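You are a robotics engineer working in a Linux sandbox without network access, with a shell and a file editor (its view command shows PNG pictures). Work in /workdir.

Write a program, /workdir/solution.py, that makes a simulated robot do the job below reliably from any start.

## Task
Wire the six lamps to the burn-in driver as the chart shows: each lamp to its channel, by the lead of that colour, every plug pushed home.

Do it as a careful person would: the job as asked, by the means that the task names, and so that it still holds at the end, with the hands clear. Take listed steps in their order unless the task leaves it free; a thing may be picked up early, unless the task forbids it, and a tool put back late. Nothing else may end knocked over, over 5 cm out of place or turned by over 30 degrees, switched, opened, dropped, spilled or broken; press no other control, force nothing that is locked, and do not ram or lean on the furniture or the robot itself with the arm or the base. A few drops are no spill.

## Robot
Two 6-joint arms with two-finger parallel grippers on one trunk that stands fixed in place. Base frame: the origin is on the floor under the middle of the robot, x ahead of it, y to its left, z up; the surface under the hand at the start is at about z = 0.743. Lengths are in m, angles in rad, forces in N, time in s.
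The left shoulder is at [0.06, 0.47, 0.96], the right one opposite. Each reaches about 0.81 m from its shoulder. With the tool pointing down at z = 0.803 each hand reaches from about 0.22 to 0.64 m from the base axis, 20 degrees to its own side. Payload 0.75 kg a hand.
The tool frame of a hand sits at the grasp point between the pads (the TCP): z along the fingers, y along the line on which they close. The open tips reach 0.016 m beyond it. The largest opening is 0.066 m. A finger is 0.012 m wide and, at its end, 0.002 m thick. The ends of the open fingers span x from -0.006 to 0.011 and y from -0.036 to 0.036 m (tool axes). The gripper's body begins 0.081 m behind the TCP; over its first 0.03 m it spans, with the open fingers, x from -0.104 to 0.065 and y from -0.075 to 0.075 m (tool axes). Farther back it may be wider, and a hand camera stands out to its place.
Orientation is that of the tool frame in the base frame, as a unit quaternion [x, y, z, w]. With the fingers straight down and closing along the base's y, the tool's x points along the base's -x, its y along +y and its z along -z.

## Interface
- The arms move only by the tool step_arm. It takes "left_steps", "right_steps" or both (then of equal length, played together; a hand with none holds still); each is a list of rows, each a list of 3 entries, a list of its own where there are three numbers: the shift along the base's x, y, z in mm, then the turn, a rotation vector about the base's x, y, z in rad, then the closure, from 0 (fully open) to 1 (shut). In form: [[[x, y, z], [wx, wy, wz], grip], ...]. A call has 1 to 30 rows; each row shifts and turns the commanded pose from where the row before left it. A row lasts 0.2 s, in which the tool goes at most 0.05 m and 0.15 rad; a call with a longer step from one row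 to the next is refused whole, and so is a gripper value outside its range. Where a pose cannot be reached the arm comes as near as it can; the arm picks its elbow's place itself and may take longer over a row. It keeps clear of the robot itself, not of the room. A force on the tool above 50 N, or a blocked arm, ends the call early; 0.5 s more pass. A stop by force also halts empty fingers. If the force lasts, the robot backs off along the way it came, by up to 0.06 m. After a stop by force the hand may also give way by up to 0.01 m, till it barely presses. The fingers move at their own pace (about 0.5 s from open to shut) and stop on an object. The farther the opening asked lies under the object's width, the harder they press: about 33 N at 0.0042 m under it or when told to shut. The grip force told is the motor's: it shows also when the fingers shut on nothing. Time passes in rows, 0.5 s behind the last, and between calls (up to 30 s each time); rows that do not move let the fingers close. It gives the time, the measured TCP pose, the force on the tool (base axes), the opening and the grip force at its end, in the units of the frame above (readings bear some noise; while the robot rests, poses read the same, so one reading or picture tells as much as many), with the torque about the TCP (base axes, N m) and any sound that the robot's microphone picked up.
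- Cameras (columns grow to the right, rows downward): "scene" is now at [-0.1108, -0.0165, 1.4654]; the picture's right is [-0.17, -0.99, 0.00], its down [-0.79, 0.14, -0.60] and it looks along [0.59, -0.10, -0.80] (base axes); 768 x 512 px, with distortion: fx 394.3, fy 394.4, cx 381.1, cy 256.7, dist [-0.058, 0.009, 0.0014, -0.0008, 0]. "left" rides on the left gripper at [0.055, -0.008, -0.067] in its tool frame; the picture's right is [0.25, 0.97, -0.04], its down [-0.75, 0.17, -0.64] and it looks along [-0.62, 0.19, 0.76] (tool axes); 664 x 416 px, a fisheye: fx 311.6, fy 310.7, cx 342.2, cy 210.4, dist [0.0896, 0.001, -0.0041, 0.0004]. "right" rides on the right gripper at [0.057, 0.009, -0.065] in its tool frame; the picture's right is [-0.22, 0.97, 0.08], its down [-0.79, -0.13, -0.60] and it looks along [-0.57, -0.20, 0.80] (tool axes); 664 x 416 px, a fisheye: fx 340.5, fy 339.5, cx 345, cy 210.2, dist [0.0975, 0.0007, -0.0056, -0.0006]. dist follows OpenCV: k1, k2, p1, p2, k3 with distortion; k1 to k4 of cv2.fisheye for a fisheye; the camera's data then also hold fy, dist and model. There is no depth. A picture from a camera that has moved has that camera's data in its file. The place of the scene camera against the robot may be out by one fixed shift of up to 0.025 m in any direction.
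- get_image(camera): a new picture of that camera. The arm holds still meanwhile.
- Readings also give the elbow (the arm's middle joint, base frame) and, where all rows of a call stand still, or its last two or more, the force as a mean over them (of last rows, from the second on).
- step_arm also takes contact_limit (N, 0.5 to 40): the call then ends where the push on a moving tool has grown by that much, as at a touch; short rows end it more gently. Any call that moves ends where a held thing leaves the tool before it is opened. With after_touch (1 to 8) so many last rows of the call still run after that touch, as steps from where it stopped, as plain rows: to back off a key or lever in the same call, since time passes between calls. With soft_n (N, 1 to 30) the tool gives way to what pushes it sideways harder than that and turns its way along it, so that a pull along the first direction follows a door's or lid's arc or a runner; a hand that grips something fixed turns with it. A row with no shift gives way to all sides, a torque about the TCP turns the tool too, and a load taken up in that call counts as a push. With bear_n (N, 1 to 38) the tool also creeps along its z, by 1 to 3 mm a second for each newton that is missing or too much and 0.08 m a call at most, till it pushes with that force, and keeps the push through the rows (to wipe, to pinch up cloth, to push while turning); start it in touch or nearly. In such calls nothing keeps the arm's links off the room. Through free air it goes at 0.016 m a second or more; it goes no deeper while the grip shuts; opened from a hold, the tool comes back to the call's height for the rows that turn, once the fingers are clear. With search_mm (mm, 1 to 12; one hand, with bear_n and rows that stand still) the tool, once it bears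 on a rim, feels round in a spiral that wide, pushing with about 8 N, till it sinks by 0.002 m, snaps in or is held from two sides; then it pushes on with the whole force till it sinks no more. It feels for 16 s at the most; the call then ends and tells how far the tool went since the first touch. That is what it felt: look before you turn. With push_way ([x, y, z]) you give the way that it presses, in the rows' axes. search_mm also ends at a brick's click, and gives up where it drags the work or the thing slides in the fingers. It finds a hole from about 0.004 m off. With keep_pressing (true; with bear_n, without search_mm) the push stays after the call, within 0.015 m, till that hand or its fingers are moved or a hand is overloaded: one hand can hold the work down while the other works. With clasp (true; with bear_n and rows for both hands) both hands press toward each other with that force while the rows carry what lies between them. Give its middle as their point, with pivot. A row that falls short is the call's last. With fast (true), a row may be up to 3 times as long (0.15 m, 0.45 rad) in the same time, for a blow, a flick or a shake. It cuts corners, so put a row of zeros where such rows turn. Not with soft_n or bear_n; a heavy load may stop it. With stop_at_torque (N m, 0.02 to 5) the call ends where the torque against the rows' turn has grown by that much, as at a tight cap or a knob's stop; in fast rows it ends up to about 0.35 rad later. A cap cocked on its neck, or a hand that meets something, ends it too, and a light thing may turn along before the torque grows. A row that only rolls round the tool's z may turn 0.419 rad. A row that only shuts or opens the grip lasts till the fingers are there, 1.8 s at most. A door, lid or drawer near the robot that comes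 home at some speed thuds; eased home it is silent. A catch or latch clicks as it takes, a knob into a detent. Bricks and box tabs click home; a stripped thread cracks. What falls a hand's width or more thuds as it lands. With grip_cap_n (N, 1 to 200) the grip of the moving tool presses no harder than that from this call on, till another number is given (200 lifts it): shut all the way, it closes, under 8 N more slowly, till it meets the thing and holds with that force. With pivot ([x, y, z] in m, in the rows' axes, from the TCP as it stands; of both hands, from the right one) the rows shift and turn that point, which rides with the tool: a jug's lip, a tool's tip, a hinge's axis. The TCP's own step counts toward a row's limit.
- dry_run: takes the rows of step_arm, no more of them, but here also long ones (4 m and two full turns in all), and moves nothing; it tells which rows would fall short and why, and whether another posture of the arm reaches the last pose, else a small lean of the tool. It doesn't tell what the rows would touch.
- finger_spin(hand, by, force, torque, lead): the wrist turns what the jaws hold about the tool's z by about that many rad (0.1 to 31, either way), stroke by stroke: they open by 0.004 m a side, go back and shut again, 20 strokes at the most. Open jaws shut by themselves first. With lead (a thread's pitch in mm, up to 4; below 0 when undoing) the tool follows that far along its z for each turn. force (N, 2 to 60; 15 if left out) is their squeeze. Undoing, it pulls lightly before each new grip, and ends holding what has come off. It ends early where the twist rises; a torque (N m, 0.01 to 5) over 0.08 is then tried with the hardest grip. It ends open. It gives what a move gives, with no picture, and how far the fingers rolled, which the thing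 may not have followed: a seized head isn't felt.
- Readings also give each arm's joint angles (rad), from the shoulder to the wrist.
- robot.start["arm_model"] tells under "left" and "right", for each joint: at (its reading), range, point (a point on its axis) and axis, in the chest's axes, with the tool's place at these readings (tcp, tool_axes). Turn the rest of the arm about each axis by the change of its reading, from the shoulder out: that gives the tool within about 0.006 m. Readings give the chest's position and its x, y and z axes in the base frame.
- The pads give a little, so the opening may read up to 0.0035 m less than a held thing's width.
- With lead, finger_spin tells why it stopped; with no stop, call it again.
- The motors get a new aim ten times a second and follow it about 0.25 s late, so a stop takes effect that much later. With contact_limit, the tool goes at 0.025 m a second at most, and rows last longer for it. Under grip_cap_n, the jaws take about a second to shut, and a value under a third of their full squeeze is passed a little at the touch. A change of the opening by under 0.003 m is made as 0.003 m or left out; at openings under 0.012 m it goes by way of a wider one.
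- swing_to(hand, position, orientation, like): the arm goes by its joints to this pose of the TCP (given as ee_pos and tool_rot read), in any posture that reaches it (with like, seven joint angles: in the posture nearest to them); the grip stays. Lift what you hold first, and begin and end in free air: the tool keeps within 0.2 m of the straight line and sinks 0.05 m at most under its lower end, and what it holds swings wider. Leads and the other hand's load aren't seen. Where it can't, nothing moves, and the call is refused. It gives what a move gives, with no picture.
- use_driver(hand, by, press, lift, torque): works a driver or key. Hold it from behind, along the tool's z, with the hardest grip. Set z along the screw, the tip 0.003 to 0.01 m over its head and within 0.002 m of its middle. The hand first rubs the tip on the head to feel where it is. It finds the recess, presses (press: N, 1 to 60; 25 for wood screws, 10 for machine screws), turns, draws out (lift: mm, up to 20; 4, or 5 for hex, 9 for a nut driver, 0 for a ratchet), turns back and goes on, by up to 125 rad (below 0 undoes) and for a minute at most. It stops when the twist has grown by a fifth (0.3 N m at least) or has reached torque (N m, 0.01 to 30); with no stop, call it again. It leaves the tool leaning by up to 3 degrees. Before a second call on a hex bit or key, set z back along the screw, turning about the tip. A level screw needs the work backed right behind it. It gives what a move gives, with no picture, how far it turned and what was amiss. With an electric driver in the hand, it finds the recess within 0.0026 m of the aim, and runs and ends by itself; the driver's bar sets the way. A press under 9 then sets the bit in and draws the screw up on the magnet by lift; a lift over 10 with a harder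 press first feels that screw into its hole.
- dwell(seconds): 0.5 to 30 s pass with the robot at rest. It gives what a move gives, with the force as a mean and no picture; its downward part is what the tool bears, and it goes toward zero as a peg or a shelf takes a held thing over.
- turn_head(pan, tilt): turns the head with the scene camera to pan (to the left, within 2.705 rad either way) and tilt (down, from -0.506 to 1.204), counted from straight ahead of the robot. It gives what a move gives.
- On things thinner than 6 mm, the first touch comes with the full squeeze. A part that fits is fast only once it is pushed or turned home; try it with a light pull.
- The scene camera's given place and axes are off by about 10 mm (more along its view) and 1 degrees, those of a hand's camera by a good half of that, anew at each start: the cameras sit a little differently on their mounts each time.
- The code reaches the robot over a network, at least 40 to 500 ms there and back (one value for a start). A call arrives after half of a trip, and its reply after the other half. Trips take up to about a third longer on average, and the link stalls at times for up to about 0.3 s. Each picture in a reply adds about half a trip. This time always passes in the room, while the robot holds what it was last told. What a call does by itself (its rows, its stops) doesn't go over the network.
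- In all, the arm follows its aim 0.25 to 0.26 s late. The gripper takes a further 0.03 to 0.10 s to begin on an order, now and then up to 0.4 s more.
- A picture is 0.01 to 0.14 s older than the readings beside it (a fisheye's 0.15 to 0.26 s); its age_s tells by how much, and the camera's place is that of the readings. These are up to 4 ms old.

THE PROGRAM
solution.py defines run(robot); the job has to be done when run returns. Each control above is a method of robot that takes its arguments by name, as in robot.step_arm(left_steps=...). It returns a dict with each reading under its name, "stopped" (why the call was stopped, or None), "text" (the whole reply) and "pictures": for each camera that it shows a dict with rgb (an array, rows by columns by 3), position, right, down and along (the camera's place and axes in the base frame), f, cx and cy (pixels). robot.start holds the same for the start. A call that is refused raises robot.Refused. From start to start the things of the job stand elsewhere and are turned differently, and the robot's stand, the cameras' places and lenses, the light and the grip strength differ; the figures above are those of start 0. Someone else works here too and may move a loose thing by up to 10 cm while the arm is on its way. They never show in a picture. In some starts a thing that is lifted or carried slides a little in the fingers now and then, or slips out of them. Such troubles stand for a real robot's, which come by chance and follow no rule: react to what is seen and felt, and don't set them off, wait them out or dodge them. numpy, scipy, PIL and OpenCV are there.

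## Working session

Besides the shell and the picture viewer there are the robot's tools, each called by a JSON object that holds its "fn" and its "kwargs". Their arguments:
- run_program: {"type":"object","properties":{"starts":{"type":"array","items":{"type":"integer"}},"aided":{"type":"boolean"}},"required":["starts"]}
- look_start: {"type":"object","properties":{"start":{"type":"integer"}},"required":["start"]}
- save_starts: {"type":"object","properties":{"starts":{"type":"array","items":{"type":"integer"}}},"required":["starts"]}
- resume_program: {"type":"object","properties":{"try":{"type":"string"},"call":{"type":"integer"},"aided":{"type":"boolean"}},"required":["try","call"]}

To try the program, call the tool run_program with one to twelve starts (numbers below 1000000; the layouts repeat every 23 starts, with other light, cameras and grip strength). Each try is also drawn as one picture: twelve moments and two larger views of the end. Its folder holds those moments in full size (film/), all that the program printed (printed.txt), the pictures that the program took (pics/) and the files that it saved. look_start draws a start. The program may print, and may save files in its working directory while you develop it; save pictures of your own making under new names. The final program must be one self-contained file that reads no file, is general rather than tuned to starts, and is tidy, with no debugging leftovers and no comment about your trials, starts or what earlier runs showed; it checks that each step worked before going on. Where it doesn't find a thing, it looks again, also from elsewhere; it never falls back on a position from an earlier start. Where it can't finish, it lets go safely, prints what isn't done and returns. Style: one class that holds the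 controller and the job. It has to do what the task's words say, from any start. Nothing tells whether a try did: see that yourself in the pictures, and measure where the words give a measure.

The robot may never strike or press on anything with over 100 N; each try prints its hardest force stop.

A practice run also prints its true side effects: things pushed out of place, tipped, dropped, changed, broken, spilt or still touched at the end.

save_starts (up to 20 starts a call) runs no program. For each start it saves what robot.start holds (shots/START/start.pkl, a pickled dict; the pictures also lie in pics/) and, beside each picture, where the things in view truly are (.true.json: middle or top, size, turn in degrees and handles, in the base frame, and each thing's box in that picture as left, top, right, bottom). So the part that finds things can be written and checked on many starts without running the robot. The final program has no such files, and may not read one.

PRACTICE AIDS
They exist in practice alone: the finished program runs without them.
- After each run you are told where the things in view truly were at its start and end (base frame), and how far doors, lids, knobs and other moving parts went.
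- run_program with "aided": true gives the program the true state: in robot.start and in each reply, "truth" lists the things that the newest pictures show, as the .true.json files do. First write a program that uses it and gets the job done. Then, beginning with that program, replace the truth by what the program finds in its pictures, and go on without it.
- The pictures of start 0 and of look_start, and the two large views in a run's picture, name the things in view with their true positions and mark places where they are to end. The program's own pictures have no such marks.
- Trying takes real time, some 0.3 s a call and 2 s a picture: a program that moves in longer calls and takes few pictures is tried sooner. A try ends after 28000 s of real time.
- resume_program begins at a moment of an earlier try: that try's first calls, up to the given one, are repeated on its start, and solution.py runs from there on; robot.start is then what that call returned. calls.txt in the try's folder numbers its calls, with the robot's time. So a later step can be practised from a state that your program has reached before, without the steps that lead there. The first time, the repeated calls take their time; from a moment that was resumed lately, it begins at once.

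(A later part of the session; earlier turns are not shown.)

View /workdir/v/a.png

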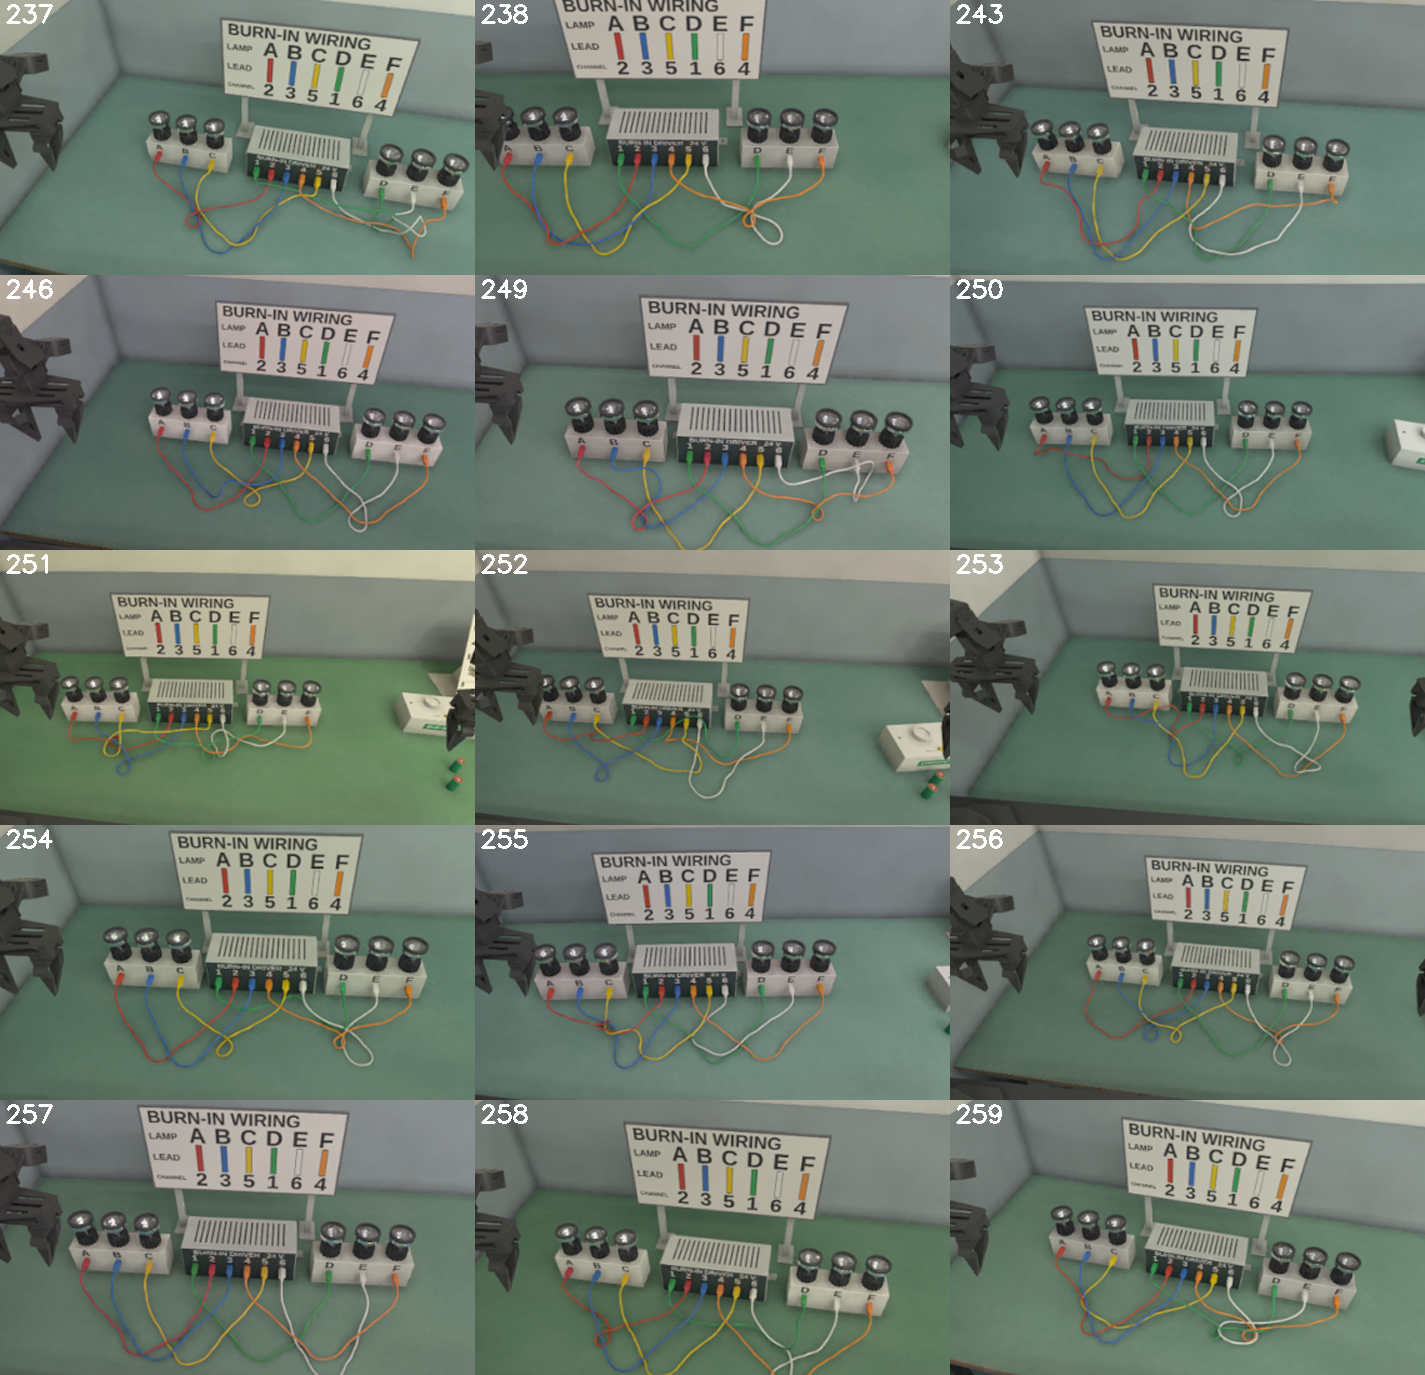

